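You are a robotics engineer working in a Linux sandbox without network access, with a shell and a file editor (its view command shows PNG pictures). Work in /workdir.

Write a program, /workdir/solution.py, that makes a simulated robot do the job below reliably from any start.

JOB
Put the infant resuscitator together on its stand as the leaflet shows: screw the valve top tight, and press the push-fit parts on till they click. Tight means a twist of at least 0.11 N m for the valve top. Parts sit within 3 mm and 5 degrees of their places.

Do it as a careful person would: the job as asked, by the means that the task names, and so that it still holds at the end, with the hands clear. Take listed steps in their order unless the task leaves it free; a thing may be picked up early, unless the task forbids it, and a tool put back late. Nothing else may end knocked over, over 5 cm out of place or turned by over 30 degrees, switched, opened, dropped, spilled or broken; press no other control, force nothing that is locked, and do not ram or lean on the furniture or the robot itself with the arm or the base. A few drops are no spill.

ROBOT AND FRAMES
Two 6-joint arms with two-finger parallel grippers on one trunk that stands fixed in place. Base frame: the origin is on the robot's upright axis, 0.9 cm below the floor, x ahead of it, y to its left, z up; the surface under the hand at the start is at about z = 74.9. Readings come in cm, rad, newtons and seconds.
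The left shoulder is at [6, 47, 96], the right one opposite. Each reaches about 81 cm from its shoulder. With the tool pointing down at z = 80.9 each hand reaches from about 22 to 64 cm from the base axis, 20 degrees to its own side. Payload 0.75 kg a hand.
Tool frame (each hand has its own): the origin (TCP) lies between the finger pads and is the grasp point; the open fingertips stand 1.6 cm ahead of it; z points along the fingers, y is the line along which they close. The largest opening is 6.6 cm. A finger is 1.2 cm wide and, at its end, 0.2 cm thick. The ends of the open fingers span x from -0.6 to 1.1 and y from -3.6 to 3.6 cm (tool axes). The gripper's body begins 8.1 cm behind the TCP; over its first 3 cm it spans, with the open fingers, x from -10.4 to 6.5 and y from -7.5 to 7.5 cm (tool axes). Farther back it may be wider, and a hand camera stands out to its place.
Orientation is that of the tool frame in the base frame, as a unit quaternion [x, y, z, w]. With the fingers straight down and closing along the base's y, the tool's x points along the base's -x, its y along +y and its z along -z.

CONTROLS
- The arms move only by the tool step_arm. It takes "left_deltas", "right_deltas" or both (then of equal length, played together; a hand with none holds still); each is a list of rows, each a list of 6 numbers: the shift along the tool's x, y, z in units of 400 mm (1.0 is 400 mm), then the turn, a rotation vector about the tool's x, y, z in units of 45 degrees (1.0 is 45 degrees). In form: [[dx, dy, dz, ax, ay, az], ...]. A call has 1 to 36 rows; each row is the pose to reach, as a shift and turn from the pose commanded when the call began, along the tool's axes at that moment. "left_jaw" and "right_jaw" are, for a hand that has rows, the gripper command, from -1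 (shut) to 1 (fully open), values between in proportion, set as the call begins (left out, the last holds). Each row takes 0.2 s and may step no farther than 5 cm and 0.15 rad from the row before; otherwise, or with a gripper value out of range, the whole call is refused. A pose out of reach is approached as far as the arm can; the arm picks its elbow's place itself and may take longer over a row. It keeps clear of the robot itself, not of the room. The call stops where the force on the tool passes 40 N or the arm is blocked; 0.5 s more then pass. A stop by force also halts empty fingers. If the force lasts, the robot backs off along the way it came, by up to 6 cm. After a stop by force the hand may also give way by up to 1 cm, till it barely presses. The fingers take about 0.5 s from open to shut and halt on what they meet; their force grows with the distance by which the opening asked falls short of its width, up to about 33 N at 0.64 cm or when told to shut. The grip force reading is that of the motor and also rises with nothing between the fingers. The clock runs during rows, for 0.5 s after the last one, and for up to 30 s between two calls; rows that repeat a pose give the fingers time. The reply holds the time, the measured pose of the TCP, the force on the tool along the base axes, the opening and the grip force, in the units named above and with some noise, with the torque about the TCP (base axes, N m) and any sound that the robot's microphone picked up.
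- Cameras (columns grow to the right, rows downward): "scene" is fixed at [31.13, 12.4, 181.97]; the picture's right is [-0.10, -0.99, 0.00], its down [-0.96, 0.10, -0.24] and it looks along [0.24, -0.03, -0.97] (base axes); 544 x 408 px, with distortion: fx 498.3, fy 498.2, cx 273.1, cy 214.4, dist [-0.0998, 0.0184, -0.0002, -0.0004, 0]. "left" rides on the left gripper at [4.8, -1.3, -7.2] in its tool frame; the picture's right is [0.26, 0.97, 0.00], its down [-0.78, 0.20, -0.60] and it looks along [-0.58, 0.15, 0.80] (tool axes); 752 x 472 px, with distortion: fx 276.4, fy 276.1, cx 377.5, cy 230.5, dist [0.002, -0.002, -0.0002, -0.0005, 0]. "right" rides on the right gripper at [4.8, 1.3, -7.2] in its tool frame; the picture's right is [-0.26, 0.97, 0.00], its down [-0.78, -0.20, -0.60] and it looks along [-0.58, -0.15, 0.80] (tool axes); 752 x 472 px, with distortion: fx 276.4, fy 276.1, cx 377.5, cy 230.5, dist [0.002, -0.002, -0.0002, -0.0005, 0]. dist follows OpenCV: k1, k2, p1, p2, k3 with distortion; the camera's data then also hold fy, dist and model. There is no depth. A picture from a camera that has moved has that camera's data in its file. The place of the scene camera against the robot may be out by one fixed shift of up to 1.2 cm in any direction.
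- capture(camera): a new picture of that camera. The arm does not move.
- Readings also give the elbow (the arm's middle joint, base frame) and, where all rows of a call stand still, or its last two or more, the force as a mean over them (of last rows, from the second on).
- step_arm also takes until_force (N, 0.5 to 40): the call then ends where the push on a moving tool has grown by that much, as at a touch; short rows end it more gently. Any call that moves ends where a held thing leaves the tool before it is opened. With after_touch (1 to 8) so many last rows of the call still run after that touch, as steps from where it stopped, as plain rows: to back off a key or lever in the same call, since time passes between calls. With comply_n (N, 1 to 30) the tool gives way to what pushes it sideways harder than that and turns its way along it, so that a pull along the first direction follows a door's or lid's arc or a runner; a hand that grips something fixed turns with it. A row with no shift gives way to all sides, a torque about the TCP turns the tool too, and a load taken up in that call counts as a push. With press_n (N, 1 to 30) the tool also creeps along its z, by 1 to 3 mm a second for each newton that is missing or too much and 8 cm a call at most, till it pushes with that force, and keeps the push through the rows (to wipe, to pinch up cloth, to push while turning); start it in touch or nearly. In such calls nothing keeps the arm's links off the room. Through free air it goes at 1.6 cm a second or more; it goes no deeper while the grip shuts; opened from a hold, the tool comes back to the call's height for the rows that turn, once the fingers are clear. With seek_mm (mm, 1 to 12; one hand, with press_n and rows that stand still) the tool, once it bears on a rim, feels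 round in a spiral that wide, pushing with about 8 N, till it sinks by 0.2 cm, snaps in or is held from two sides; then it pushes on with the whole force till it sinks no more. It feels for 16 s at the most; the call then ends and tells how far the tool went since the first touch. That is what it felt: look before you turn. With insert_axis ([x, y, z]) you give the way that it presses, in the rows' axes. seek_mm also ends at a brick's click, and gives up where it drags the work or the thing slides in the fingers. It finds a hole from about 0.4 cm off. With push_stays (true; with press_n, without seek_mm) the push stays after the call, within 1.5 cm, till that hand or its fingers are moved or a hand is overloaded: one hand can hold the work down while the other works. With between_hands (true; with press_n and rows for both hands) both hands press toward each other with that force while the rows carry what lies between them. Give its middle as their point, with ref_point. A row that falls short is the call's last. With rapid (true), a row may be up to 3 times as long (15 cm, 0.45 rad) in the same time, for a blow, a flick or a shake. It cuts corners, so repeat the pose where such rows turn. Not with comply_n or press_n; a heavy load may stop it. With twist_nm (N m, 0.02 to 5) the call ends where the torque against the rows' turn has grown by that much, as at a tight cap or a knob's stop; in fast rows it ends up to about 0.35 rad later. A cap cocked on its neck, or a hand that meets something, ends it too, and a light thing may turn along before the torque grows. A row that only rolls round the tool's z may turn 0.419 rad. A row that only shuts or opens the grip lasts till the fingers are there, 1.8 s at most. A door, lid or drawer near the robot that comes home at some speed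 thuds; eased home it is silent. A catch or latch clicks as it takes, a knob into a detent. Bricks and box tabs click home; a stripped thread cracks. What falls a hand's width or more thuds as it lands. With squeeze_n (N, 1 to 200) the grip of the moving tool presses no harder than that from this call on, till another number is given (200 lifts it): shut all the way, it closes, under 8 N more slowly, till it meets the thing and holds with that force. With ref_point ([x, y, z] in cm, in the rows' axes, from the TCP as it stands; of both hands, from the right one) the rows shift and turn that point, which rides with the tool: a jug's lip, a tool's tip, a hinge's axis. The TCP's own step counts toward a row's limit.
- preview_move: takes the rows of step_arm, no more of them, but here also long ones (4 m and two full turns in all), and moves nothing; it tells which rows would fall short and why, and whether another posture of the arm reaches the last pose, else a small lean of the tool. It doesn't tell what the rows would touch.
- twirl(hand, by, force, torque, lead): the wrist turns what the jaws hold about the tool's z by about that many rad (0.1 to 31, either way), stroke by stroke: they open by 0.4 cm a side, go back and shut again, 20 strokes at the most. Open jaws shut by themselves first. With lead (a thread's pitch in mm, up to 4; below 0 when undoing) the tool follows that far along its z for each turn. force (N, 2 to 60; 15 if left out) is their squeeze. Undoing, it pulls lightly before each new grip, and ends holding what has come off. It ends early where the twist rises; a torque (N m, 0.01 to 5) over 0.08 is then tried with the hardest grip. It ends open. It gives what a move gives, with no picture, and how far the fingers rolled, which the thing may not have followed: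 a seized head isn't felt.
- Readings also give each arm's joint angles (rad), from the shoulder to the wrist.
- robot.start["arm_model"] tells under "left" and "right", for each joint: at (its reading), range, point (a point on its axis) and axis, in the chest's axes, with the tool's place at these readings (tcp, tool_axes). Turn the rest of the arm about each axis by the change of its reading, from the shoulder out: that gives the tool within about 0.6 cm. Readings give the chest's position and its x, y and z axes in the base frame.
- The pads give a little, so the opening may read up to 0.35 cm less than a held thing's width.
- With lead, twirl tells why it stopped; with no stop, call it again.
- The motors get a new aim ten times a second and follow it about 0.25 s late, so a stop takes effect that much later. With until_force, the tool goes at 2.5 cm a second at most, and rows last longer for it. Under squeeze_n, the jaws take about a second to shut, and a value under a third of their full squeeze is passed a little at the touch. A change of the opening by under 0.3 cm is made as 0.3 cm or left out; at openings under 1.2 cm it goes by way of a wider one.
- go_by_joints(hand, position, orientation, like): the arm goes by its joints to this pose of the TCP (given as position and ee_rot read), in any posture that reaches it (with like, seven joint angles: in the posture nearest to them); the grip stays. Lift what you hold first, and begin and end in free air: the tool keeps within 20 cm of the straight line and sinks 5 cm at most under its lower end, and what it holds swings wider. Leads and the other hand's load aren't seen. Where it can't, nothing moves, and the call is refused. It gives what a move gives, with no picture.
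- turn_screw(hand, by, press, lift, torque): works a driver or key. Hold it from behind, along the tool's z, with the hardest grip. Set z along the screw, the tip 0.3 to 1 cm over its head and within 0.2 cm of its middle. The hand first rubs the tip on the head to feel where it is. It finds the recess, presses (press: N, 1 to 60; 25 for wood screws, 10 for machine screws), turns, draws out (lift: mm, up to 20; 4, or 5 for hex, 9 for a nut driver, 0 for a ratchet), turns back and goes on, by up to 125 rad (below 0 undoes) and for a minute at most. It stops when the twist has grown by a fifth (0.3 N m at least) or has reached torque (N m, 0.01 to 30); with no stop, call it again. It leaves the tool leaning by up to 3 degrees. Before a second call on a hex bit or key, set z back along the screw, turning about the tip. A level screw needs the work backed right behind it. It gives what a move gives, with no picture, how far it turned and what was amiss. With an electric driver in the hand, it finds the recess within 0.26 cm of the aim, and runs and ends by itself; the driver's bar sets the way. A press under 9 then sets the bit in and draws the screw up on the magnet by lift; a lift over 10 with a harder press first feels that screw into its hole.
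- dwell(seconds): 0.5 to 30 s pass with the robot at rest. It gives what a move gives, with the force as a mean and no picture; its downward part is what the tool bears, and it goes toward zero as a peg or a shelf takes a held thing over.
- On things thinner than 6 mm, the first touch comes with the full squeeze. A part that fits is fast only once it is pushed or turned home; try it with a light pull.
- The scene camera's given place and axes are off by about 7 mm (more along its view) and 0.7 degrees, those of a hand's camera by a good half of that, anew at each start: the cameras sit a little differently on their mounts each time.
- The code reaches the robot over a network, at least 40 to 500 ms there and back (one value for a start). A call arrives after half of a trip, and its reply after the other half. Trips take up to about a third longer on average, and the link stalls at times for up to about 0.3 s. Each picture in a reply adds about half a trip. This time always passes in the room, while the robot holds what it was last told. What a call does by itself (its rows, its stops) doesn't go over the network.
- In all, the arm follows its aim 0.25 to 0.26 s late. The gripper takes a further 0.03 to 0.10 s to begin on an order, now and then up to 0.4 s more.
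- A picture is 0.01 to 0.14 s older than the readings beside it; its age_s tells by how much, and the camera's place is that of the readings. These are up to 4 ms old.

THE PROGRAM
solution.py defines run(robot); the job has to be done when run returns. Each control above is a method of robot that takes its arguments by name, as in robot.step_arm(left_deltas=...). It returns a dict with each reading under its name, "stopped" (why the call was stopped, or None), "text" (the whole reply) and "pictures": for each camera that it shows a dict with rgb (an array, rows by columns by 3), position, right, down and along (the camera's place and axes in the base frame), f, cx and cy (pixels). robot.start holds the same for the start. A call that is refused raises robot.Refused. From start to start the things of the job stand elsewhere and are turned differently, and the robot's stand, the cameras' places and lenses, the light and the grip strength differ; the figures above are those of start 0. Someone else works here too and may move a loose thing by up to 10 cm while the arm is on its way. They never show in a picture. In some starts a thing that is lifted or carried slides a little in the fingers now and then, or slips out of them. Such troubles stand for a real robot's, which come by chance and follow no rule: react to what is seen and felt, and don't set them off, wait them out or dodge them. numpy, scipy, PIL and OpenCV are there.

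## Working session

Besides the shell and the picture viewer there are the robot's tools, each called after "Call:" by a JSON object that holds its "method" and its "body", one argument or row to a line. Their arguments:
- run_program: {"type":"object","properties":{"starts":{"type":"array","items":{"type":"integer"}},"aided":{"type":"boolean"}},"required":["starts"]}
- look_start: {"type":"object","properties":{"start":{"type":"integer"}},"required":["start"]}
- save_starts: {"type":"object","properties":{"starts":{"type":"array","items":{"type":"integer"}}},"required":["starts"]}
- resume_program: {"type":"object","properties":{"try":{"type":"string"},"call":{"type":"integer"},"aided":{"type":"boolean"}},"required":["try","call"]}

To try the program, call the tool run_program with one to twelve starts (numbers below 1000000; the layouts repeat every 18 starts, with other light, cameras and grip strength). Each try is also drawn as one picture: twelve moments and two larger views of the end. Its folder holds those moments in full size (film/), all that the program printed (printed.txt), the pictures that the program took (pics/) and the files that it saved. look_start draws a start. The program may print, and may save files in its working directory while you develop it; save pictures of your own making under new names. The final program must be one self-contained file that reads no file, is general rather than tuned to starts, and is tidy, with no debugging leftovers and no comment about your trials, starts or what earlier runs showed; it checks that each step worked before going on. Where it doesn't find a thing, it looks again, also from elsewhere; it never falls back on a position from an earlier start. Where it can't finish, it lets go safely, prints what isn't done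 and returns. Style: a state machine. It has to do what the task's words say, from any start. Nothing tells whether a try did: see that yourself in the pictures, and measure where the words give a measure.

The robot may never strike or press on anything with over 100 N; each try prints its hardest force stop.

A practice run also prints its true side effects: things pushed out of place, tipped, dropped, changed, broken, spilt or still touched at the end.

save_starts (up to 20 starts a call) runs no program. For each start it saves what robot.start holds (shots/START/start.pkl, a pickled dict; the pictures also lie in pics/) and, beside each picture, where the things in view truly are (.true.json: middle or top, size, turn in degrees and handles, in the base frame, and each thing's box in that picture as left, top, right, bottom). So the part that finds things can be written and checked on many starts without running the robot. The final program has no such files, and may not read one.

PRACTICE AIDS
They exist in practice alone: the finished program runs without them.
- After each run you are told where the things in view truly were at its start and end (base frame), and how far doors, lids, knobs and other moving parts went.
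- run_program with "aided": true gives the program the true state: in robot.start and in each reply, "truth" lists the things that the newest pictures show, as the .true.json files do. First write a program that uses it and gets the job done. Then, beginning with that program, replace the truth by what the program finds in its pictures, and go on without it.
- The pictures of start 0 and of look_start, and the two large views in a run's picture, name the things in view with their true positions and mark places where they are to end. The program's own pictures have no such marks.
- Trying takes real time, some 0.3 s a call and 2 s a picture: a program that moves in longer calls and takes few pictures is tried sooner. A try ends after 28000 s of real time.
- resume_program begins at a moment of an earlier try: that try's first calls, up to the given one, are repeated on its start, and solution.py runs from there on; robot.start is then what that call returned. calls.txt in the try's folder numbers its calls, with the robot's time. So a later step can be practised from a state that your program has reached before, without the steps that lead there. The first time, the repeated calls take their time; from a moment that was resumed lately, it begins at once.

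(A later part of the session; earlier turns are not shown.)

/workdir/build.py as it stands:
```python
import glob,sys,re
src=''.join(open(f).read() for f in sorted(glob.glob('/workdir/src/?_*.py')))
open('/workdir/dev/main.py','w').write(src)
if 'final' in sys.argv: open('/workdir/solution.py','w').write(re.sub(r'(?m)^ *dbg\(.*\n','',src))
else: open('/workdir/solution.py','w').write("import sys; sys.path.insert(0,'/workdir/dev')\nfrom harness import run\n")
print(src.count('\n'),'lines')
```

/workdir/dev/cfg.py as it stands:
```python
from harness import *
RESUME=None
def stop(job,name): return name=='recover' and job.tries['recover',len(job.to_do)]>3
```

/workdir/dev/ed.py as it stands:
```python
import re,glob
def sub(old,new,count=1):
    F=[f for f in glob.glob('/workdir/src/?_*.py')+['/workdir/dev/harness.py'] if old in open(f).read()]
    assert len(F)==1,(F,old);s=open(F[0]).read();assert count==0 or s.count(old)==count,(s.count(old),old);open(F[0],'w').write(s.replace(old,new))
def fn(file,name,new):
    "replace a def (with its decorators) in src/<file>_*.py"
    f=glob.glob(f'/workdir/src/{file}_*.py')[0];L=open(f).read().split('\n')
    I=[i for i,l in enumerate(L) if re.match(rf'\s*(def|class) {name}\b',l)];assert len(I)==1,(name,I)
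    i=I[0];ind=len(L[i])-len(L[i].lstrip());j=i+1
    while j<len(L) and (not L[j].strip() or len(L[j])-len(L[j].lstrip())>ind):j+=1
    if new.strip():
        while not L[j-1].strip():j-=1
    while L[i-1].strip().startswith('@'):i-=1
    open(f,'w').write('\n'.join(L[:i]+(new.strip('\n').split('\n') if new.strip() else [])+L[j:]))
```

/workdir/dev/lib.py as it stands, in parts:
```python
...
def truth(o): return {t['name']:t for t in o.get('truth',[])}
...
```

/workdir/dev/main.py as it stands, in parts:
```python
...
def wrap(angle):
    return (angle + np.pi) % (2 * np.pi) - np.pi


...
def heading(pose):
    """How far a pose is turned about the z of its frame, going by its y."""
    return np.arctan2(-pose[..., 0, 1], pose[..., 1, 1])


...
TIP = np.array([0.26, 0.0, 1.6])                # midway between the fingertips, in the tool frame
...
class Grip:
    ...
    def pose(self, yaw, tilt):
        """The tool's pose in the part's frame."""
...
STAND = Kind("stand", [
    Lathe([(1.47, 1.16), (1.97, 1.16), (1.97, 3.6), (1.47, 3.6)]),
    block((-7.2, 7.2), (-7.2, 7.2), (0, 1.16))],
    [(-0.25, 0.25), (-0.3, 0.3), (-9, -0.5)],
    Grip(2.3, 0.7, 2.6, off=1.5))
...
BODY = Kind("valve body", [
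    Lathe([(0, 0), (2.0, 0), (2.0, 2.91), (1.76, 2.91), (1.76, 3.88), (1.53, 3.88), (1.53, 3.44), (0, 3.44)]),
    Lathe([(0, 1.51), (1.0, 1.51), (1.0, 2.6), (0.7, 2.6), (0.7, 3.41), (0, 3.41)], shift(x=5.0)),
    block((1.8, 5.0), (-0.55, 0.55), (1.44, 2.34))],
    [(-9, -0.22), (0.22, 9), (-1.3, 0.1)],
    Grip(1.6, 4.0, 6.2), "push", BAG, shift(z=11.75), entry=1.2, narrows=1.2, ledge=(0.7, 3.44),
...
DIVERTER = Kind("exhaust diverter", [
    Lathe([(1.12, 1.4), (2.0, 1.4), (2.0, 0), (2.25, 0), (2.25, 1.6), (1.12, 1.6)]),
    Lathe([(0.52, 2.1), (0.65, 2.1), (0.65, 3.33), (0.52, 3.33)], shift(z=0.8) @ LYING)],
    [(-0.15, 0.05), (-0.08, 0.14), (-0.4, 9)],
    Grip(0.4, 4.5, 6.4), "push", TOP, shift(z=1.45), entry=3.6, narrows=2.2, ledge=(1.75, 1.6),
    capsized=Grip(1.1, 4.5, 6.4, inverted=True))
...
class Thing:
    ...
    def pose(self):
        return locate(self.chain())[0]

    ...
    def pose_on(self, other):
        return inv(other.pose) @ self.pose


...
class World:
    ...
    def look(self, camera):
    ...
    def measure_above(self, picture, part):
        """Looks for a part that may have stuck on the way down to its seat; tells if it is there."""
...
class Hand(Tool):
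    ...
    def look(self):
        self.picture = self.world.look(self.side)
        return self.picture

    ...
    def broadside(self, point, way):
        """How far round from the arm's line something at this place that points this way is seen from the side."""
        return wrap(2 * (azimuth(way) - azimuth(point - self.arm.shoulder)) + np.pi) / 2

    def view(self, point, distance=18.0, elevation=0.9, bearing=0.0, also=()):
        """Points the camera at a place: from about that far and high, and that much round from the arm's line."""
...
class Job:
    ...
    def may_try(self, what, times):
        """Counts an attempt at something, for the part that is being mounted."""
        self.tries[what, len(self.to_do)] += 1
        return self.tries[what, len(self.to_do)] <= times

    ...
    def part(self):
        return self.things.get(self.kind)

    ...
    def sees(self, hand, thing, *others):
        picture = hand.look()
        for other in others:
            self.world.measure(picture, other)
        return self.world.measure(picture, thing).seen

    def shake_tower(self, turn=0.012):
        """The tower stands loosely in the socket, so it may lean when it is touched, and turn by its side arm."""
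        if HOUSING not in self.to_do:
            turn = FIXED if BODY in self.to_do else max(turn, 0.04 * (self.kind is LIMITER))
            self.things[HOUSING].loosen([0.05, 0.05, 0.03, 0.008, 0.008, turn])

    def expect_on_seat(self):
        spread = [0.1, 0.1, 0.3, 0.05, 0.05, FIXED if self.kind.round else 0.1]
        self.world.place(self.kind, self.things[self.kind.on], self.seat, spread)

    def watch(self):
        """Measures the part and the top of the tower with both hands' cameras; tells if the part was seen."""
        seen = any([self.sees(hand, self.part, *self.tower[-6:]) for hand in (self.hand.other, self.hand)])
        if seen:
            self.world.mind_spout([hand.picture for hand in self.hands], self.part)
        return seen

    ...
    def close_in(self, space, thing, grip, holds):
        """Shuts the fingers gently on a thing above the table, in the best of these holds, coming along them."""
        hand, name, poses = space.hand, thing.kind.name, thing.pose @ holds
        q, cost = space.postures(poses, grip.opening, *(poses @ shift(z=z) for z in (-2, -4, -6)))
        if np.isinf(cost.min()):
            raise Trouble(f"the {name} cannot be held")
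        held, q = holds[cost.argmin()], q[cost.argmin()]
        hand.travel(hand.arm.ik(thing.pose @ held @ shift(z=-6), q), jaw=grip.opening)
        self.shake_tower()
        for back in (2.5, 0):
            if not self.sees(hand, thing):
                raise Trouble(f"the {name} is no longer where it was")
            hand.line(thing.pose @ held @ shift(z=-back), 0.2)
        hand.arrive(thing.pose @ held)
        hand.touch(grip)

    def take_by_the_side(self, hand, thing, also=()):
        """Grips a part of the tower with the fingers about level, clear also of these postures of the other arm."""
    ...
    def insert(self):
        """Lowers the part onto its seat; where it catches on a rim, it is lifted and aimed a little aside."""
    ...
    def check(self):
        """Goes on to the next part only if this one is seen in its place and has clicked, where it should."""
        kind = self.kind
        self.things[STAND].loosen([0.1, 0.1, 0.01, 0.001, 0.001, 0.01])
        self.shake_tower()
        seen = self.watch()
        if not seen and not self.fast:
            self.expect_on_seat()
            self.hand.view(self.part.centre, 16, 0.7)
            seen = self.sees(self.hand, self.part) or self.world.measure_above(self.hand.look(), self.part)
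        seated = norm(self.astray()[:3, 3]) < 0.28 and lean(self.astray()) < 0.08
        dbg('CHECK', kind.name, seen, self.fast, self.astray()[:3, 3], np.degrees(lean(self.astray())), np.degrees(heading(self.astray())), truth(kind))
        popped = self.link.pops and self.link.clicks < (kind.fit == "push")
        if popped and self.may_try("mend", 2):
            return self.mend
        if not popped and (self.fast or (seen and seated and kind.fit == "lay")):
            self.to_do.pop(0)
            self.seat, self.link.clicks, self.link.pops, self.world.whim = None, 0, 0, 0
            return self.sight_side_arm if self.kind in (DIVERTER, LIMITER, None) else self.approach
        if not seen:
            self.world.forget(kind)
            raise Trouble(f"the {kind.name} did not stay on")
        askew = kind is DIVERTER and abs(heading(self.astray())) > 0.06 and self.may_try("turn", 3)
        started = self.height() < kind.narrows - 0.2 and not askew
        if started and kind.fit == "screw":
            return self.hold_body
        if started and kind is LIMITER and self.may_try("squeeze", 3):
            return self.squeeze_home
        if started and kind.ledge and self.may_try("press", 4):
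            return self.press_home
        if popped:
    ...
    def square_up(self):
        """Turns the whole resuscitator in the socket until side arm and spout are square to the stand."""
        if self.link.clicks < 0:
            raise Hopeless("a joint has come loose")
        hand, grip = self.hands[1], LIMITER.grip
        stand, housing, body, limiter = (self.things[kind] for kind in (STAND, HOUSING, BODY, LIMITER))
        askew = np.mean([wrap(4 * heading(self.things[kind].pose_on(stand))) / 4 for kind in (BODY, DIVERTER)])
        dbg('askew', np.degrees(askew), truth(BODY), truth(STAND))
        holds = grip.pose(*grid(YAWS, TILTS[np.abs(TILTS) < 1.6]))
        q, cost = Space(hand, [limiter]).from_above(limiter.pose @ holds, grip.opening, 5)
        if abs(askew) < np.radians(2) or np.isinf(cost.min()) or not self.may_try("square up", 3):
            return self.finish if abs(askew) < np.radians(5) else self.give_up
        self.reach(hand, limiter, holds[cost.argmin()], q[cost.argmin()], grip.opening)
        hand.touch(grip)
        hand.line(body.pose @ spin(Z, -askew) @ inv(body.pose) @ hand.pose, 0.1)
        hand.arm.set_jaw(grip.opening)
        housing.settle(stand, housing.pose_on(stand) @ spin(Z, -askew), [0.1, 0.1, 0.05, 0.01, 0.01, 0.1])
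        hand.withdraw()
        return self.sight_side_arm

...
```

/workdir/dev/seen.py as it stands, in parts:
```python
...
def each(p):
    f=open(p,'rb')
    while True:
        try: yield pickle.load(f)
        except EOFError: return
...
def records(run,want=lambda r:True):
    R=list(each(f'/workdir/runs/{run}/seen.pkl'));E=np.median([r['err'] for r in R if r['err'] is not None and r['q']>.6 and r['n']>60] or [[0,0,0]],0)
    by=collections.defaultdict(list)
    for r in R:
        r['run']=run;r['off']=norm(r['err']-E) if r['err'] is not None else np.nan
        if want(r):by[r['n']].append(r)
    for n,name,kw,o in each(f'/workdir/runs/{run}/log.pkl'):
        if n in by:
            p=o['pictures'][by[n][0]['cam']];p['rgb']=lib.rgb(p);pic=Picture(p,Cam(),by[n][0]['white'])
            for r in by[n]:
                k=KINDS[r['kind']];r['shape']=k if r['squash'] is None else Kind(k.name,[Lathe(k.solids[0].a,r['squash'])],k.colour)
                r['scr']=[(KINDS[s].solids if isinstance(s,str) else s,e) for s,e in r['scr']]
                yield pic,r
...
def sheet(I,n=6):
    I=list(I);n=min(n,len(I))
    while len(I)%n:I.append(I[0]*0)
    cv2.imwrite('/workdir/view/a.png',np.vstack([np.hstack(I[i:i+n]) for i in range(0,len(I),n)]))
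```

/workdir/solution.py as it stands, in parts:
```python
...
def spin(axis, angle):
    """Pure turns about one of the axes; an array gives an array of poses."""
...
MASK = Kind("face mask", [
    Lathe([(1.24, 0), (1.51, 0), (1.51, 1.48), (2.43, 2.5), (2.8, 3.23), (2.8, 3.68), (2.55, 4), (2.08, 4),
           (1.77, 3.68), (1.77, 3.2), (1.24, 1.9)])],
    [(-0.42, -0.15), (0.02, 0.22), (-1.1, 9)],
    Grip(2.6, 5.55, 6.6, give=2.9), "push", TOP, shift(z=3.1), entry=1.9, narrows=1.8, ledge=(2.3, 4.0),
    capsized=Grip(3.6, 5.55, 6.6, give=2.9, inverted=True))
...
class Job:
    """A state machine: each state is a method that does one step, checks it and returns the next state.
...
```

```bash
cd /workdir; python - <<'E'
import sys; sys.path.insert(0,'dev')
from ed import *
sub('''        self.shake_tower()
        seen = self.watch()
        if not seen and not self.fast:
            self.expect_on_seat()
            self.hand.view(self.part.centre, 16, 0.7)
            seen = self.sees(self.hand, self.part) or self.world.measure_above(self.hand.look(), self.part)
''','''        self.shake_tower()
        if kind is DIVERTER and not self.fast:
            self.view_part(11, 0.9)
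        seen = self.watch()
        if not seen and not self.fast:
            self.expect_on_seat()
            self.view_part(16, 0.7)
            seen = self.watch() or self.world.measure_above(self.hand.picture, self.part)
''')
sub('''    def watch(self):
''','''    def view_part(self, distance, elevation):
        """Points the hand's camera at the part; the diverter is seen with its spout to one side, clear of the tube."""
        centre, spout = self.part.centre, self.part.pose[:3, 0]
        self.hand.view(centre, distance, elevation, self.hand.broadside(centre, spout) * (self.kind is DIVERTER))

    def watch(self):
''')
sub('''        hand.view(self.part.centre, 16, 0.7)
        return self.check
''','''        self.view_part(16, 0.7)
        return self.check
''')
sub('''self.may_try("turn", 3)''','''self.may_try("turn", 4)''')
sub('''        askew = np.mean([wrap(4 * heading(self.things[kind].pose_on(stand))) / 4 for kind in (BODY, DIVERTER)])
''','''        turns = np.array([wrap(4 * heading(self.things[kind].pose_on(stand))) / 4 for kind in (BODY, DIVERTER)])
        askew = turns.mean()
''')
sub('''dbg('askew', np.degrees(askew), truth(BODY), truth(STAND))''','''dbg('askew', np.degrees(turns), truth(BODY), truth(DIVERTER), truth(STAND))''')
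sub('''return self.finish if abs(askew) < np.radians(5) else self.give_up''','''return self.finish if np.abs(turns).max() < np.radians(5) else self.give_up''')
E
python build.py; for s in 300 301 302 303 304 305 306 307 309 311; do echo $s $(grep 'STATE carry exhaust' runs/045_start$s/log.txt | tail -1); done; cd dev;  OMP_NUM_THREADS=1 OPENBLAS_NUM_THREADS=1 timeout 560 python sim.py 'range(18)' '[0]' 2>&1 | cut -c1-200 | tail -24
```

```text
2536 lines
300 722 STATE carry exhaust diverter t 1807 cpu 218
301 646 STATE carry exhaust diverter t 1360 cpu 160
302 717 STATE carry exhaust diverter t 1705 cpu 227
303 731 STATE carry exhaust diverter t 1782 cpu 145
304 696 STATE carry exhaust diverter t 1606 cpu 165
305 779 STATE carry exhaust diverter t 1657 cpu 193
306 818 STATE carry exhaust diverter t 2163 cpu 262
307 689 STATE carry exhaust diverter t 1618 cpu 161
309 653 STATE carry exhaust diverter t 1282 cpu 115
311 697 STATE carry exhaust diverter t 1551 cpu 190
(0, 0) [41.  5.] way(0.8, 0):hold_body p:rter
(1, 0) [35. -9.] p:body
(3, 0) [38. -3.] p:body way(0.8, 0):hold_body
(4, 0) [39. -4.] p:iter
(6, 0) [44. -8.] p:body
(7, 0) [38.  3.] way(0.8, 0):hold_body p:iter
(8, 0) [40.  5.] way(0.8, 0):hold_body
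(9, 0) [39. -4.] way(0.8, 0):hold_body
(10, 0) [37.  2.] way(0.8, 0):hold_body way(0.8, 15):approach
(12, 0) [38.  2.] way(0.8, 0):approach p:rter
(14, 0) [38.  3.] way(0.8, 15):approach
(17, 0) [40. -4.] way(0.8, 0):carry p:body way(0.8, 15):hold_body way(0.8, 15):press_home
cpu 30.87416141700001
```

```bash
cd /workdir; cat > dev/cfg_skew.py <<'E'
"dev only: sets the diverter down skewed the first time"
from harness import *
N=int((os.getcwd().split('start')+['0'])[1]) if 'runs' in os.getcwd() else 0
CALL,SKEW={301:(646,6),309:(653,-12),305:(779,20),311:(697,-6)}.get(N,(0,0))
RESUME=(f'045_start{N}',CALL,'carry')
def stop(job,name): return job.kind is MASK or name=='recover' and job.tries['recover',len(job.to_do)]>3
_goal=Job.goal
def goal(self,height):
    if self.kind is not DIVERTER or self.tries['take off',len(self.to_do)]: return _goal(self,height)
    s=self.seat;self.seat=s@spin(Z,np.radians(SKEW))
    try: return _goal(self,height)
    finally: self.seat=s
Job.goal=goal
E
cp dev/cfg_skew.py dev/cfg.py
```

```text
(no output)
```

Call:
{"method": "resume_program", "body": {
  "try": "045_start301",
  "call": 646,
  "aided": true
}}

```text
start 301: the program ran to its end; ended at 1579 s after 118 calls; force stops 0; side effects: none; picture: runs/049_start301/film.png
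truly, at the start (base frame, cm): resuscitator stand middle [57.3, -2.2, 75.0], turned -50.0 degrees; intake housing middle [48.6, 29.6, 77.0], turned 83.0 degrees; intake disc middle [66.4, 23.6, 73.8], turned -14.0 degrees; lip valve middle [56.8, -20.3, 74.5], turned 113.0 degrees; membrane ring middle [53.7, -39.0, 74.6], turned 156.0 degrees; resuscitator bag middle [58.4, 34.0, 77.1], turned 125.0 degrees; valve body middle [49.1, 16.4, 76.0], turned -39.0 degrees; valve top middle [45.5, -33.2, 76.5], turned -96.0 degrees; exhaust diverter middle [58.9, -29.1, 74.9], turned 87.0 degrees; face mask middle [55.2, -48.0, 75.2], turned -144.0 degrees; pressure limiter middle [51.3, -25.3, 75.1], turned -124.0 degrees; valve parts tray middle [51.0, -33.7, 73.9], turned -96.0 degrees; bag parts tray middle [53.2, 25.8, 73.9], turned -77.0 degrees
truly, at the end (base frame, cm): resuscitator stand middle [42.7, -8.5, 75.0], turned -41.0 degrees; intake housing middle [42.7, -8.5, 77.5], turned 138.0 degrees; lip valve middle [42.7, -8.4, 94.5], turned 82.0 degrees; membrane ring middle [42.7, -8.4, 94.8], turned -166.0 degrees; resuscitator bag middle [42.7, -8.5, 84.5], turned 105.0 degrees; valve body middle [41.3, -10.0, 91.8], turned -132.0 degrees; valve top middle [42.7, -8.5, 95.3], turned -76.0 degrees; exhaust diverter middle [43.1, -8.1, 95.1], turned -132.0 degrees; face mask middle [55.2, -48.0, 75.2], turned -144.0 degrees; pressure limiter middle [51.5, -25.4, 75.1], turned -35.0 degrees; valve parts tray middle [51.0, -33.7, 73.9], turned -96.0 degrees; bag parts tray middle [53.1, 25.8, 73.9], turned -77.0 degrees
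```

Call:
{"method": "resume_program", "body": {
  "try": "045_start309",
  "call": 653,
  "aided": true
}}

```text
start 309: the program ran to its end; ended at 1466 s after 115 calls; force stops 0; side effects: none; picture: runs/050_start309/film.png
truly, at the start (base frame, cm): resuscitator stand middle [52.8, -0.8, 74.8], turned 103.0 degrees; intake housing middle [44.5, 35.5, 76.8], turned -169.0 degrees; intake disc middle [48.6, 21.0, 74.4], turned -110.0 degrees; lip valve middle [53.7, -42.4, 74.3], turned -159.0 degrees; membrane ring middle [37.5, -42.6, 74.4], turned 87.0 degrees; resuscitator bag middle [52.4, 33.9, 76.9], turned -173.0 degrees; valve body middle [58.7, 18.0, 75.0], turned 107.0 degrees; valve top middle [37.7, -29.1, 76.3], turned 175.0 degrees; exhaust diverter middle [44.8, -27.8, 74.7], turned -99.0 degrees; face mask middle [36.5, -35.9, 75.8], turned 159.0 degrees; pressure limiter middle [53.1, -20.2, 74.1], turned -39.0 degrees; valve parts tray middle [40.5, -33.2, 73.7], turned -99.0 degrees; resuscitator leaflet middle [71.6, -25.0, 86.3], turned -100.0 degrees; bag parts tray middle [48.8, 27.3, 73.7], turned -108.0 degrees
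truly, at the end (base frame, cm): resuscitator stand middle [38.6, -2.7, 74.8], turned 104.0 degrees; intake housing middle [38.6, -2.8, 77.3], turned 87.0 degrees; lip valve middle [38.5, -2.8, 94.3], turned -109.0 degrees; membrane ring middle [38.5, -2.8, 94.6], turned 31.0 degrees; resuscitator bag middle [38.6, -2.8, 84.3], turned 105.0 degrees; valve body middle [39.0, -4.7, 91.6], turned -77.0 degrees; valve top middle [38.6, -2.8, 95.1], turned -64.0 degrees; exhaust diverter middle [38.6, -2.2, 94.9], turned -94.0 degrees; face mask middle [36.5, -35.9, 75.8], turned 159.0 degrees; pressure limiter middle [53.1, -20.2, 74.1], turned -39.0 degrees; bag parts tray middle [48.8, 27.3, 73.7], turned -108.0 degrees; valve parts tray middle [40.5, -33.2, 73.7], turned -99.0 degrees
```

Call:
{"method": "resume_program", "body": {
  "try": "045_start305",
  "call": 779,
  "aided": true
}}

```text
start 305: the program ran to its end; ended at 1951 s after 164 calls; force stops 0; side effects: none; picture: runs/051_start305/film.png
truly, at the start (base frame, cm): resuscitator stand middle [57.4, -11.7, 75.0], turned -92.0 degrees; intake housing middle [46.4, 19.3, 77.0], turned -8.0 degrees; intake disc middle [47.1, 30.8, 74.6], turned 102.0 degrees; lip valve middle [52.9, -44.0, 74.5], turned -44.0 degrees; membrane ring middle [55.8, -33.9, 73.7], turned -116.0 degrees; resuscitator bag middle [58.4, 30.5, 77.1], turned -98.0 degrees; valve body middle [56.8, 17.1, 76.0], turned 93.0 degrees; valve top middle [34.3, -31.1, 76.5], turned -97.0 degrees; exhaust diverter middle [40.3, -24.1, 74.8], turned 81.0 degrees; face mask middle [41.5, -37.4, 76.0], turned -45.0 degrees; pressure limiter middle [39.8, -30.1, 75.0], turned 20.0 degrees; valve parts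 tray middle [39.8, -31.8, 73.9], turned -97.0 degrees; bag parts tray middle [54.6, 24.0, 73.9], turned -103.0 degrees
truly, at the end (base frame, cm): resuscitator stand middle [41.5, -4.7, 75.0], turned -76.0 degrees; lip valve middle [41.5, -4.8, 94.5], turned 9.0 degrees; membrane ring middle [41.5, -4.7, 94.8], turned -90.0 degrees; resuscitator bag middle [41.5, -4.7, 84.5], turned 113.0 degrees; valve body middle [41.7, -6.7, 91.8], turned -85.0 degrees; valve top middle [41.5, -4.7, 95.3], turned 180.0 degrees; exhaust diverter middle [41.6, -4.1, 95.1], turned -97.0 degrees; face mask middle [41.5, -37.4, 76.0], turned -45.0 degrees; valve parts tray middle [39.8, -31.8, 73.9], turned -97.0 degrees; bag parts tray middle [54.6, 24.0, 73.9], turned -103.0 degrees
```

```bash
cd /workdir; for f in runs/049_*/log.txt runs/05[01]_*/log.txt; do echo == $f; awk '/STATE check/{c=1} /STATE (app|press)/{c=0} /STATE|PRINT|CHECK|Trace|!!/{print;next} c&&/diverter|body|spout/{print}' $f | cut -c1-200; done
```

```text
== runs/049_start301/log.txt
646 STATE carry exhaust diverter t 1360 cpu 0
650 STATE align exhaust diverter t 1383 cpu 0
657 STATE insert exhaust diverter t 1387 cpu 3
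681 STATE push exhaust diverter t 1419 cpu 7
684 STATE release exhaust diverter t 1425 cpu 7
687 STATE check exhaust diverter t 1431 cpu 7
690    see left valve body q 0.77 sh 0.42 d 25 moved [-0.08  0.04 -0.01] err [0.41 0.15 0.05] tilt 0.4/0
690    see left exhaust diverter q 0.70 sh 0.44 d 23 moved [-0.05 -0.01  0.1 ] err [0.35 0.09 0.05] tilt 1.3/0
691    see right valve body q 0.69 sh 0.30 d 16 moved [-0.01  0.    0.01] err [0.41 0.17 0.06] tilt 0.3/0
691    see right exhaust diverter q 0.60 sh 0.73 d 12 moved [ 0.04 -0.03 -0.03] err [0.37 0.09 0.03] tilt 0.5/0
691    dbg spout 0.0 [-45.41 -42.33 -43.9  -37.03  -6.61  -1.42 -23.83 -27.78 -34.67 -44.24 -48.46]
691    dbg CHECK exhaust diverter True False [-0.03 -0.04  0.07] 0.35 6.89 exhaust diverter [43.0, -8.0, 95.2] yaw -125 tilt 0
691 STATE approach exhaust diverter t 1440 cpu 9
695 STATE pick exhaust diverter t 1460 cpu 9
705 STATE carry exhaust diverter t 1478 cpu 10
708 STATE align exhaust diverter t 1490 cpu 10
715 STATE insert exhaust diverter t 1494 cpu 13
734 STATE push exhaust diverter t 1519 cpu 17
737 STATE release exhaust diverter t 1525 cpu 17
740 STATE check exhaust diverter t 1531 cpu 17
742    see left valve body q 0.80 sh 0.27 d 25 moved [ 0.   -0.02  0.  ] err [0.41 0.19 0.04] tilt 0.4/0
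742    see left exhaust diverter q 0.75 sh 0.51 d 22 moved [0.02 0.02 0.06] err [ 0.35  0.09 -0.  ] tilt 0.7/0
743    see right valve body q 0.66 sh 0.29 d 16 moved [ 0.01 -0.02 -0.  ] err [0.42 0.21 0.03] tilt 0.1/0
743    see right exhaust diverter q 0.56 sh 0.69 d 11 moved [-0.    0.04  0.01] err [0.38 0.19 0.01] tilt 1.2/0
743    dbg spout 1.0 [-29.6  -27.56 -29.17 -28.56 -23.2   -0.38 -13.2  -18.41 -21.45 -23.24 -30.88]
743    dbg CHECK exhaust diverter True False [0.05 0.02 0.07] 0.85 -1.45 exhaust diverter [43.1, -8.0, 95.2] yaw -132 tilt 0
743 STATE press_home exhaust diverter t 1538 cpu 19
760   !! ['heard: snap']
762 STATE check exhaust diverter t 1579 cpu 20
764    see right valve body q 0.60 sh 0.14 d 22 moved [ 0.03  0.03 -0.  ] err [0.39 0.21 0.04] tilt 0.1/0
764    see right exhaust diverter q 0.58 sh 0.81 d 18 moved [-0.02 -0.02  0.04] err [0.28 0.18 0.07] tilt 1.9/0
764    dbg spout 0.0 [-10.94 -11.73 -11.05  -8.59  -4.42  -0.25  -6.8  -10.84 -11.36  -9.4   -8.65]
764    dbg CHECK exhaust diverter True True [-0.04  0.01  0.04] 1.29 -0.9 exhaust diverter [43.1, -8.1, 95.1] yaw -132 tilt 0
764 STATE approach face mask t 1579 cpu 21
== runs/050_start309/log.txt
653 STATE carry exhaust diverter t 1282 cpu 0
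656 STATE align exhaust diverter t 1298 cpu 0
663 STATE insert exhaust diverter t 1302 cpu 3
684 STATE push exhaust diverter t 1331 cpu 6
687 STATE release exhaust diverter t 1336 cpu 6
690 STATE check exhaust diverter t 1342 cpu 6
692    see left valve body q 0.80 sh 0.09 d 25 moved [ 0.05 -0.08  0.  ] err [ 0.46 -0.24  0.  ] tilt 0.9/0
692    see left exhaust diverter q 0.75 sh 0.79 d 23 moved [-0.01 -0.02  0.11] err [ 0.42 -0.14  0.  ] tilt 0.3/0
693    see right valve body q 0.73 sh 0.35 d 19 moved [ 0. -0. -0.] err [ 0.4  -0.13  0.01] tilt 0.7/0
693    see right exhaust diverter q 0.71 sh 0.72 d 15 moved [ 0.   -0.01 -0.01] err [ 0.43 -0.15 -0.  ] tilt 0.3/0
693    dbg spout 0.0 [-31.32 -32.81 -30.82 -27.96 -21.37   0.   -23.83 -34.33 -29.84 -31.85 -35.58]
693    dbg CHECK exhaust diverter True False [-0.02  0.    0.11] 0.54 -12.07 exhaust diverter [38.6, -2.2, 95.0] yaw -87 tilt 0
693 STATE approach exhaust diverter t 1344 cpu 8
697 STATE pick exhaust diverter t 1358 cpu 8
706 STATE carry exhaust diverter t 1375 cpu 9
708 STATE align exhaust diverter t 1384 cpu 9
715 STATE insert exhaust diverter t 1388 cpu 12
741 STATE push exhaust diverter t 1420 cpu 15
744 STATE release exhaust diverter t 1426 cpu 15
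747 STATE check exhaust diverter t 1431 cpu 15
749    see left valve body q 0.72 sh 0.15 d 29 moved [ 0.   -0.01 -0.  ] err [ 0.44 -0.07 -0.  ] tilt 0.8/0
749    see left exhaust diverter q 0.76 sh 0.48 d 26 moved [-0.09 -0.07  0.19] err [ 0.45 -0.14  0.07] tilt 1.9/0
750    see right valve body q 0.76 sh 0.32 d 15 moved [ 0.01 -0.01 -0.01] err [ 0.42 -0.08 -0.01] tilt 0.9/0
750    see right exhaust diverter q 0.64 sh 0.71 d 12 moved [ 0.02  0.04 -0.03] err [ 0.47 -0.14  0.03] tilt 0.8/0
750    dbg spout 0.0 [-39.83 -39.1  -37.99 -33.61 -29.16   0.   -20.27 -39.95 -35.71 -34.06 -36.65]
750    dbg CHECK exhaust diverter True False [-0.02  0.09  0.16] 0.57 -0.31 exhaust diverter [38.4, -2.2, 95.0] yaw -75 tilt 0
750 STATE press_home exhaust diverter t 1434 cpu 16
764   !! ['heard: snap']
766 STATE check exhaust diverter t 1466 cpu 17
768    see right valve body q 0.78 sh 0.35 d 20 moved [0.05 0.05 0.  ] err [ 0.48 -0.13 -0.02] tilt 1.0/0
768    see right exhaust diverter q 0.63 sh 0.75 d 16 moved [ 0.05  0.02 -0.05] err [ 0.35 -0.11 -0.06] tilt 0.2/0
768    dbg spout -14.0 [ -8.95  -8.33  -4.49 -15.86 -15.97 -13.89 -15.   -16.76 -18.05 -18.59 -18.69]
768    dbg CHECK exhaust diverter True True [ 0.01 -0.05 -0.05] 0.43 -17.89 exhaust diverter [38.6, -2.2, 94.9] yaw -94 tilt 0
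768 STATE approach face mask t 1466 cpu 18
== runs/051_start305/log.txt
779 STATE carry exhaust diverter t 1657 cpu 0
783 STATE align exhaust diverter t 1684 cpu 0
784   !! MOVED intake disc [39.4, -3.2, 79.6] [41.4, -4.6, 79.6] 0
790 STATE insert exhaust diverter t 1689 cpu 3
812 STATE push exhaust diverter t 1720 cpu 7
815 STATE release exhaust diverter t 1726 cpu 7
818 STATE check exhaust diverter t 1732 cpu 7
821    see left valve body q 0.66 sh 0.39 d 25 moved [ 0.   -0.01  0.  ] err [0.32 0.27 0.  ] tilt 0.7/0
821    see left exhaust diverter q 0.64 sh 0.74 d 23 moved [0.   0.01 0.21] err [0.38 0.42 0.09] tilt 1.0/0
822    see right valve body q 0.79 sh 0.38 d 15 moved [ 0.01 -0.01 -0.01] err [ 0.32  0.25 -0.02] tilt 0.6/0
822    see right exhaust diverter q 0.56 sh 0.70 d 11 moved [ 0.01 -0.04 -0.04] err [0.44 0.36 0.02] tilt 0.2/0
822    dbg spout 16.0 [-25.59 -26.74 -23.04 -23.41 -21.34 -25.7  -22.9  -18.04 -11.04   0.   -21.35]
822    dbg CHECK exhaust diverter True False [-0.01 -0.    0.16] 0.71 20.13 exhaust diverter [41.2, -4.2, 95.2] yaw -63 tilt 0
822 STATE approach exhaust diverter t 1742 cpu 8
826 STATE pick exhaust diverter t 1759 cpu 8
835 STATE carry exhaust diverter t 1778 cpu 9
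837 STATE align exhaust diverter t 1789 cpu 10
844 STATE insert exhaust diverter t 1794 cpu 13
863 STATE push exhaust diverter t 1818 cpu 16
866 STATE release exhaust diverter t 1824 cpu 16
869 STATE check exhaust diverter t 1829 cpu 16
871    see left valve body q 0.74 sh 0.28 d 24 moved [ 0.    0.   -0.01] err [ 0.4   0.28 -0.01] tilt 0.3/0
871    see left exhaust diverter q 0.57 sh 0.48 d 23 moved [ 0.01  0.13 -1.32] err [ 0.35  0.37 -1.44] tilt 3.6/0
872    see right valve body q 0.82 sh 0.31 d 15 moved [ 0.01 -0.   -0.  ] err [ 0.36  0.31 -0.01] tilt 0.4/0
872    see right exhaust diverter q 0.51 sh 0.51 d 13 moved [ 0.03 -0.11 -0.07] err [ 0.37  0.29 -1.53] tilt 4.6/0
872    dbg spout -1.0 [ -1.76  -5.66  -5.12  -7.12  -4.02  -3.19  -4.49  -9.23  -6.58 -12.12 -16.36]
872    dbg CHECK exhaust diverter True False [ 0.07 -0.13 -1.41] 4.74 -3.86 exhaust diverter [41.4, -4.1, 95.2] yaw -82 tilt 0
872 STATE approach exhaust diverter t 1836 cpu 17
875 STATE pick exhaust diverter t 1848 cpu 18
885   !! MOVED intake housing [41.5, -4.7, 77.5] [41.3, -4.4, 82.0] 0
885   !! MOVED intake disc [41.4, -4.6, 79.6] [41.2, -4.4, 84.1] 0
885   !! MOVED lip valve [41.5, -4.7, 94.5] [41.3, -4.5, 99.0] 0
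885   !! MOVED membrane ring [41.5, -4.6, 94.8] [41.3, -4.4, 99.3] 0
885   !! MOVED resuscitator bag [41.5, -4.7, 84.5] [41.3, -4.5, 89.0] 0
885   !! MOVED valve body [41.7, -6.7, 91.8] [41.5, -6.5, 96.3] 0
885   !! MOVED valve top [41.5, -4.7, 95.3] [41.3, -4.5, 99.8] 0
887 STATE carry exhaust diverter t 1866 cpu 19
889 STATE align exhaust diverter t 1876 cpu 19
896 STATE insert exhaust diverter t 1880 cpu 23
906   !! MOVED intake housing [41.6, -4.8, 81.7] [41.5, -4.7, 79.0] 0
906   !! MOVED intake disc [41.6, -4.8, 83.8] [41.5, -4.7, 81.1] 0
906   !! MOVED lip valve [41.6, -4.8, 98.6] [41.5, -4.7, 96.0] 0
906   !! MOVED membrane ring [41.6, -4.8, 98.9] [41.5, -4.7, 96.3] 0
906   !! MOVED resuscitator bag [41.6, -4.8, 88.7] [41.5, -4.7, 86.1] 0
906   !! MOVED valve body [41.9, -6.8, 96.0] [41.8, -6.7, 93.4] 0
906   !! MOVED valve top [41.6, -4.8, 99.5] [41.5, -4.7, 96.9] 0
914   !! MOVED intake housing [41.5, -4.7, 79.0] [41.5, -4.7, 77.5] 1
914   !! MOVED intake disc [41.5, -4.7, 81.1] [41.5, -4.7, 79.6] 1
914   !! MOVED lip valve [41.5, -4.7, 96.0] [41.7, -4.6, 94.5] 1
914   !! MOVED membrane ring [41.5, -4.7, 96.3] [41.7, -4.6, 94.8] 1
914   !! MOVED resuscitator bag [41.5, -4.7, 86.0] [41.6, -4.7, 84.5] 1
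914   !! MOVED valve body [41.8, -6.7, 93.3] [41.9, -6.6, 91.8] 1
914   !! MOVED valve top [41.5, -4.7, 96.8] [41.7, -4.6, 95.3] 1
916 STATE push exhaust diverter t 1906 cpu 27
919 STATE release exhaust diverter t 1911 cpu 27
922 STATE check exhaust diverter t 1917 cpu 27
924    see left valve body q 0.73 sh 0.28 d 29 moved [-0.03 -0.02  0.  ] err [0.38 0.24 0.  ] tilt 0.2/0
924    see left exhaust diverter q 0.48 sh 0.41 d 27 moved [ 0.02 -0.    0.16] err [0.27 0.21 0.06] tilt 0.7/0
925    see right valve body q 0.81 sh 0.34 d 15 moved [ 0.01 -0.   -0.  ] err [0.32 0.28 0.02] tilt 0.3/0
925    see right exhaust diverter q 0.69 sh 0.70 d 11 moved [-0.04  0.02 -0.01] err [0.21 0.25 0.06] tilt 0.5/0
925    dbg spout 0.0 [-34.86 -35.37 -33.3  -32.18 -30.28   0.   -23.47 -31.59 -31.75 -32.81 -35.03]
925    dbg CHECK exhaust diverter True False [0.03 0.03 0.15] 0.82 -1.63 exhaust diverter [41.5, -4.1, 95.2] yaw -86 tilt 0
925 STATE press_home exhaust diverter t 1920 cpu 28
939   !! ['heard: snap']
941 STATE check exhaust diverter t 1951 cpu 29
943    see right valve body q 0.81 sh 0.36 d 21 moved [0.03 0.03 0.  ] err [0.29 0.26 0.03] tilt 0.2/0
943    see right exhaust diverter q 0.77 sh 0.75 d 17 moved [ 0.04  0.02 -0.08] err [ 0.25  0.21 -0.06] tilt 0.7/0
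943    dbg spout -1.0 [-10.87 -12.13 -12.23 -11.06  -8.87  -1.19 -13.1  -14.65 -13.46 -13.09 -10.36]
943    dbg CHECK exhaust diverter True True [ 0.02 -0.02 -0.08] 0.75 -12.64 exhaust diverter [41.6, -4.1, 95.1] yaw -97 tilt 0
943 STATE approach face mask t 1951 cpu 30
```

```bash
cd /workdir; for r in 049_start301:743 050_start309:750 051_start305:925; do echo == $r; awk -v a=${r#*:} '$1>a' runs/${r%:*}/log.txt | grep -E 'line|press|diverter|!!' | cut -c1-200 | head -14; done; cd dev; python - <<'E'
from seen import *
for r,a in(('049_start301',743),('050_start309',750),('051_start305',925)):
    print(r)
    for n,name,kw,o in each(f'/workdir/runs/{r}/log.pkl'):
        if a+3<n<a+20 and name=='step_arm' and 'right_deltas' in kw:
            R=Rotation.from_quat(o['right_ee_rot']).as_matrix();print(n,np.array(o['right_position'])+R@TIP,'z',R[:,2],'y',R[:,1],'F',o['right_ft_force'],o['right_finger_gap'],o.get('heard') or '')
E
```

```text
== 049_start301:743
747    see right exhaust diverter q 0.48 sh 0.83 d 16 moved [-0. -0.  0.] err [0.37 0.19 0.01] tilt 1.1/0
748    line right miss [-0.03 -0.06 -0.07] q [ 0.81  0.47  1.11 -0.03  1.31  0.19] dq [-1.3  0.2  1.4  2.6  1.5  0.9] lean 14
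749    see right exhaust diverter q 0.53 sh 0.73 d 13 moved [ 0.   -0.01 -0.  ] err [0.38 0.18 0.01] tilt 0.7/0
750    line right miss [-0.01  0.04 -0.  ] q [ 0.82  0.47  1.18 -0.04  1.24  0.19] dq [ 0.9 -1.4  2.7 -1.  -4.   0.3] lean 15
760   !! ['heard: snap']
760    dbg press 31 [-0.24 -0.26  0.07] [1.2, 1.1, 21.6]
761    line right miss [0.03 0.09 0.15] q [ 0.82  0.46  1.14 -0.04  1.29  0.17] dq [-0.2  1.5 -7.   2.5  3.1 -9.1] lean 14
762    line right miss [ 0.08 -0.09  0.06] q [ 0.82  0.42  1.06 -0.04  1.41  0.17] dq [-2.  -2.   1.5 -0.5 -1.5  0.9] lean 15
762 STATE check exhaust diverter t 1579 cpu 20
764    see right exhaust diverter q 0.58 sh 0.81 d 18 moved [-0.02 -0.02  0.04] err [0.28 0.18 0.07] tilt 1.9/0
764    dbg CHECK exhaust diverter True True [-0.04  0.01  0.04] 1.29 -0.9 exhaust diverter [43.1, -8.1, 95.1] yaw -132 tilt 0
== 050_start309:750
753    see right exhaust diverter q 0.59 sh 0.78 d 15 moved [-0.    0.   -0.01] err [ 0.26 -0.03  0.03] tilt 0.4/0
754    line right miss [-0.03  0.11  0.1 ] q [ 0.95  0.46  1.15 -0.07  1.19  0.21] dq [ 0.1  1.1 -4.9  4.2  1.6 -3.8] lean 20
755    see right exhaust diverter q 0.62 sh 0.71 d 12 moved [ 0.    0.01 -0.  ] err [ 0.26 -0.03  0.03] tilt 0.3/0
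756    line right miss [0.05 0.04 0.31] q [ 0.95  0.46  1.21 -0.08  1.13  0.22] dq [ 1.  -3.1 -3.9 -4.   1.5  0.2] lean 20
757    line right miss [-0.    0.12  0.03] q [ 0.95  0.47  1.21 -0.08  1.12  0.22] dq [ 1.   2.5 -4.7  0.8  0.9  2.9] lean 20
764   !! ['heard: snap']
764    dbg press 16 [-0.17 -0.09 -0.02] [3.5, 6.5, 19.4]
765    line right miss [-0.09 -0.04 -0.12] q [ 0.95  0.46  1.18 -0.07  1.18  0.22] dq [-0.1  2.8 -2.4  2.7  7.   2.9] lean 19
766    line right miss [ 0.02  0.05 -0.17] q [ 0.96  0.41  1.12 -0.06  1.29  0.22] dq [-0.8  4.8 -2.8  2.7  1.4 -3.7] lean 19
766 STATE check exhaust diverter t 1466 cpu 17
768    see right exhaust diverter q 0.63 sh 0.75 d 16 moved [ 0.05  0.02 -0.05] err [ 0.35 -0.11 -0.06] tilt 0.2/0
768    dbg CHECK exhaust diverter True True [ 0.01 -0.05 -0.05] 0.43 -17.89 exhaust diverter [38.6, -2.2, 94.9] yaw -94 tilt 0
== 051_start305:925
928    see right exhaust diverter q 0.69 sh 0.80 d 15 moved [ 0.  0. -0.] err [0.11 0.25 0.06] tilt 0.5/0
929    line right miss [ 0.13 -0.08  0.19] q [ 0.88  0.47  1.13 -0.03  1.2   0.11] dq [-2.3 -1.3 -3.5 -0.8  2.3  3.9] lean 20
930    see right exhaust diverter q 0.69 sh 0.71 d 13 moved [ 0.01 -0.   -0.  ] err [0.11 0.24 0.05] tilt 0.5/0
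931    line right miss [-0.01  0.03  0.15] q [ 0.88  0.48  1.18 -0.03  1.14  0.11] dq [ 2.3 -0.4 -4.1 -5.1  4.   4.7] lean 20
932    line right miss [-0.01 -0.04 -0.08] q [ 0.88  0.48  1.18 -0.03  1.14  0.11] dq [-1.2  0.6  1.2  2.4  0.6 -1.6] lean 20
939   !! ['heard: snap']
939    dbg press 22 [ 0.01 -0.05 -0.06] [-1.8, 0.2, 23.7]
940    line right miss [0.07 0.04 0.17] q [ 0.88  0.47  1.14 -0.03  1.18  0.1 ] dq [-0.2 -0.9 -3.1 -0.9 -0.5  2.3] lean 20
941    line right miss [-0.01  0.05 -0.21] q [ 0.89  0.42  1.1  -0.03  1.29  0.1 ] dq [ 0.7  5.4 -2.9 -0.   2.8  0.5] lean 20
941 STATE check exhaust diverter t 1951 cpu 29
943    see right exhaust diverter q 0.77 sh 0.75 d 17 moved [ 0.04  0.02 -0.08] err [ 0.25  0.21 -0.06] tilt 0.7/0
943    dbg CHECK exhaust diverter True True [ 0.02 -0.02 -0.08] 0.75 -12.64 exhaust diverter [41.6, -4.1, 95.1] yaw -97 tilt 0
049_start301
748 [43.38 -8.89 98.19] z [ 0.17  0.11 -0.98] y [-0.62  0.78 -0.02] F [13.6, 14.4, 2.8] 3.29 
750 [43.42 -8.78 96.36] z [ 0.18  0.12 -0.98] y [-0.63  0.78 -0.02] F [10.0, 9.6, 3.4] 3.29 
751 [43.28 -8.94 96.08] z [ 0.17  0.11 -0.98] y [-0.63  0.77 -0.03] F [10.7, 10.7, 2.2] 3.29 
752 [43.3  -8.88 95.99] z [ 0.18  0.11 -0.98] y [-0.63  0.77 -0.03] F [8.9, 10.0, 2.2] 3.29 
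753 [43.24 -8.92 95.9 ] z [ 0.18  0.11 -0.98] y [-0.63  0.77 -0.03] F [-0.4, 0.9, 0.6] 3.29 
754 [43.23 -8.92 95.9 ] z [ 0.18  0.11 -0.98] y [-0.63  0.77 -0.03] F [2.7, 2.6, 5.1] 3.29 
755 [43.23 -8.92 95.89] z [ 0.18  0.11 -0.98] y [-0.63  0.77 -0.03] F [3.6, 2.6, 8.9] 3.29 
756 [43.21 -8.95 95.88] z [ 0.18  0.11 -0.98] y [-0.63  0.77 -0.03] F [8.6, 7.9, 13.9] 3.29 
757 [43.19 -9.01 95.88] z [ 0.18  0.11 -0.98] y [-0.63  0.77 -0.03] F [-1.7, -1.3, 11.2] 3.29 
758 [43.19 -9.   95.87] z [ 0.18  0.11 -0.98] y [-0.63  0.77 -0.03] F [2.3, 2.4, 15.4] 3.29 
759 [43.18 -9.03 95.84] z [ 0.18  0.11 -0.98] y [-0.63  0.77 -0.03] F [4.0, 4.4, 19.3] 3.29 
760 [43.18 -9.05 95.81] z [ 0.18  0.11 -0.98] y [-0.63  0.77 -0.03] F [1.2, 1.1, 21.6] 3.29 snap
761 [43.2  -8.95 97.96] z [ 0.18  0.11 -0.98] y [-0.64  0.77 -0.03] F [2.8, 3.2, -5.7] 3.29 
762 [ 42.39  -9.77 102.38] z [ 0.18  0.11 -0.98] y [-0.64  0.77 -0.03] F [2.4, 2.5, -5.3] 3.29 
050_start309
754 [38.87 -2.74 98.42] z [ 0.21  0.24 -0.95] y [-0.67  0.74  0.04] F [12.7, 15.4, 3.1] 3.28 
756 [38.95 -2.8  96.71] z [ 0.22  0.24 -0.95] y [-0.67  0.74  0.03] F [6.8, 10.4, 2.5] 3.28 
757 [38.89 -2.72 96.33] z [ 0.22  0.24 -0.95] y [-0.67  0.75  0.03] F [-1.1, -0.5, 2.6] 3.28 
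758 [39.   -2.8  96.35] z [ 0.22  0.23 -0.95] y [-0.67  0.74  0.03] F [2.4, 3.3, 2.4] 3.28 
759 [38.92 -2.88 96.29] z [ 0.22  0.23 -0.95] y [-0.67  0.75  0.03] F [1.2, 1.6, 0.3] 3.28 
760 [38.69 -2.92 95.94] z [ 0.21  0.23 -0.95] y [-0.66  0.75  0.03] F [4.6, 6.8, 9.5] 3.28 
761 [38.79 -2.78 95.93] z [ 0.21  0.24 -0.95] y [-0.67  0.75  0.04] F [5.4, 8.1, 12.1] 3.28 
762 [38.76 -2.83 95.91] z [ 0.21  0.24 -0.95] y [-0.67  0.74  0.04] F [4.9, 7.3, 15.2] 3.28 
763 [38.73 -2.9  95.88] z [ 0.21  0.23 -0.95] y [-0.66  0.75  0.03] F [-0.3, -0.9, 14.9] 3.28 
764 [38.69 -2.92 95.8 ] z [ 0.21  0.23 -0.95] y [-0.67  0.75  0.04] F [3.5, 6.5, 19.4] 3.28 snap
765 [38.64 -2.92 97.72] z [ 0.2   0.23 -0.95] y [-0.66  0.75  0.04] F [0.7, 1.2, -6.4] 3.28 
766 [ 37.55  -3.87 101.78] z [ 0.2   0.23 -0.95] y [-0.67  0.74  0.04] F [1.8, 1.4, -6.2] 3.28 
051_start305
929 [42.1  -5.45 98.72] z [ 0.17  0.25 -0.95] y [-0.62  0.78  0.09] F [12.0, 9.8, 5.1] 3.33 
931 [42.   -5.35 96.76] z [ 0.18  0.24 -0.95] y [-0.62  0.78  0.08] F [1.9, 1.4, 4.9] 3.33 
932 [41.98 -5.42 96.47] z [ 0.17  0.25 -0.95] y [-0.62  0.78  0.09] F [4.4, 5.4, 4.9] 3.33 
933 [41.99 -5.46 96.14] z [ 0.16  0.24 -0.96] y [-0.62  0.78  0.09] F [0.5, 0.8, 6.4] 3.36 
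934 [42.09 -5.34 96.09] z [ 0.17  0.25 -0.95] y [-0.62  0.78  0.09] F [7.8, 7.8, 12.9] 3.36 
935 [42.11 -5.34 96.09] z [ 0.17  0.25 -0.95] y [-0.62  0.78  0.09] F [5.9, 6.2, 14.9] 3.36 
936 [42.07 -5.38 96.07] z [ 0.17  0.25 -0.95] y [-0.62  0.78  0.09] F [5.2, 7.2, 17.6] 3.36 
937 [42.06 -5.43 96.07] z [ 0.17  0.25 -0.95] y [-0.62  0.78  0.09] F [-4.2, -4.8, 16.1] 3.36 
938 [42.06 -5.42 96.05] z [ 0.18  0.24 -0.95] y [-0.62  0.78  0.08] F [0.0, 0.4, 20.9] 3.36 
939 [42.03 -5.45 95.96] z [ 0.17  0.24 -0.95] y [-0.63  0.78  0.08] F [-1.8, 0.2, 23.7] 3.36 snap
940 [42.08 -5.39 98.12] z [ 0.18  0.25 -0.95] y [-0.63  0.77  0.09] F [8.7, 8.8, -0.2] 3.33 
941 [ 40.9   -6.37 102.15] z [ 0.17  0.24 -0.95] y [-0.63  0.77  0.08] F [1.3, 1.4, -6.4] 3.33 
```

```bash
cd /workdir/dev; python - <<'E'
from seen import *
I=[]
for r,a in(('049_start301',733),('050_start309',738),('051_start305',913)):
    print(r)
    for n,name,kw,o in each(f'/workdir/runs/{r}/log.pkl'):
        if a<=n and name=='capture':
            T=lib.truth(o);print(n,o['time_s'],kw,[(k[:9],T[k]['centre'],T[k]['yaw'],T[k]['tilt']) for k in('exhaust diverter','valve top','membrane ring') if k in T])
            if kw['camera']=='right':
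                im=lib.rgb(o['pictures']['right'])[::-1,::-1,::-1][130:470,206:546].copy();cv2.putText(im,str(n),(2,14),0,.5,(0,0,255),1);I.append(cv2.resize(im,(300,300)))
    while len(I)%6:I.append(I[0]*0)
sheet(I)
E
cd ..; grep -h 'CHECK exhaust diverter True False' runs/038*/log.txt runs/045*/log.txt | cut -c1-90 | awk '{printf "%s | ", $0} END{print ""}' | sed 's/ *dbg CHECK exhaust diverter True False//g; s/exhaust[^|]*//g'
```

```text
049_start301
670 [ 0.01 -0.03  0.14] 0.21 -0.54 | 631 [ 0.03 -0.06  0.12] 0.41 -7.22 | 683 [0.03 0.02 0.12] 0.4 -0.44 | 737 [-0.02 -0.    0.12] 0.55 -1.38 | 631 [-0.05 -0.01  0.13] 0.92 -0.83 | 665 [0.03 0.01 0.11] 0.31 0.64 | 609 [-0.   -0.04  0.11] 0.56 -0.14 | 720 [-0.01  0.    0.13] 0.52 0.44 | 721 [-0.02 -0.04  0.12] 0.26 2.25 | 713 [-0.03  0.    0.14] 0.3 0.66 | 634 [-0.02 -0.02  0.11] 0.97 -0.35 | 599 [ 0.01 -0.01  0.12] 0.64 -0.32 | 769 [0.05 0.   0.13] 0.61 2.82 | 768 [-0.01 -0.01  0.11] 0.05 0.78 | 692 [ 0.05 -0.01  0.11] 0.61 0.94 | 756 [-0.01  0.02  0.13] 0.41 -0.87 | 766 [ 0.02 -0.03  0.13] 0.41 1.11 | 728 [-0.01 -0.02  0.12] 0.24 1.74 | 824 [-0.02 -0.01  0.15] 0.56 -0.39 | 802 [ 0.01 -0.01  0.15] 0.45 -3.74 | 852 [ 0.02 -0.04  0.14] 1.12 1.8 | 728 [-0.07 -0.05  0.12] 1.74 0.93 | 871 [-0.02 -0.04  0.19] 1.88 1.15 | 695 [ 0.01 -0.01  0.14] 0.42 0.62 | 849 [0.03 0.04 0.11] 0.05 0.63 | 730 [ 0.01 -0.05  0.12] 1.15 -0.44 | Traceback (most recent call last):
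  File "<stdin>", line 7, in <module>
KeyError: 'time_s'
```

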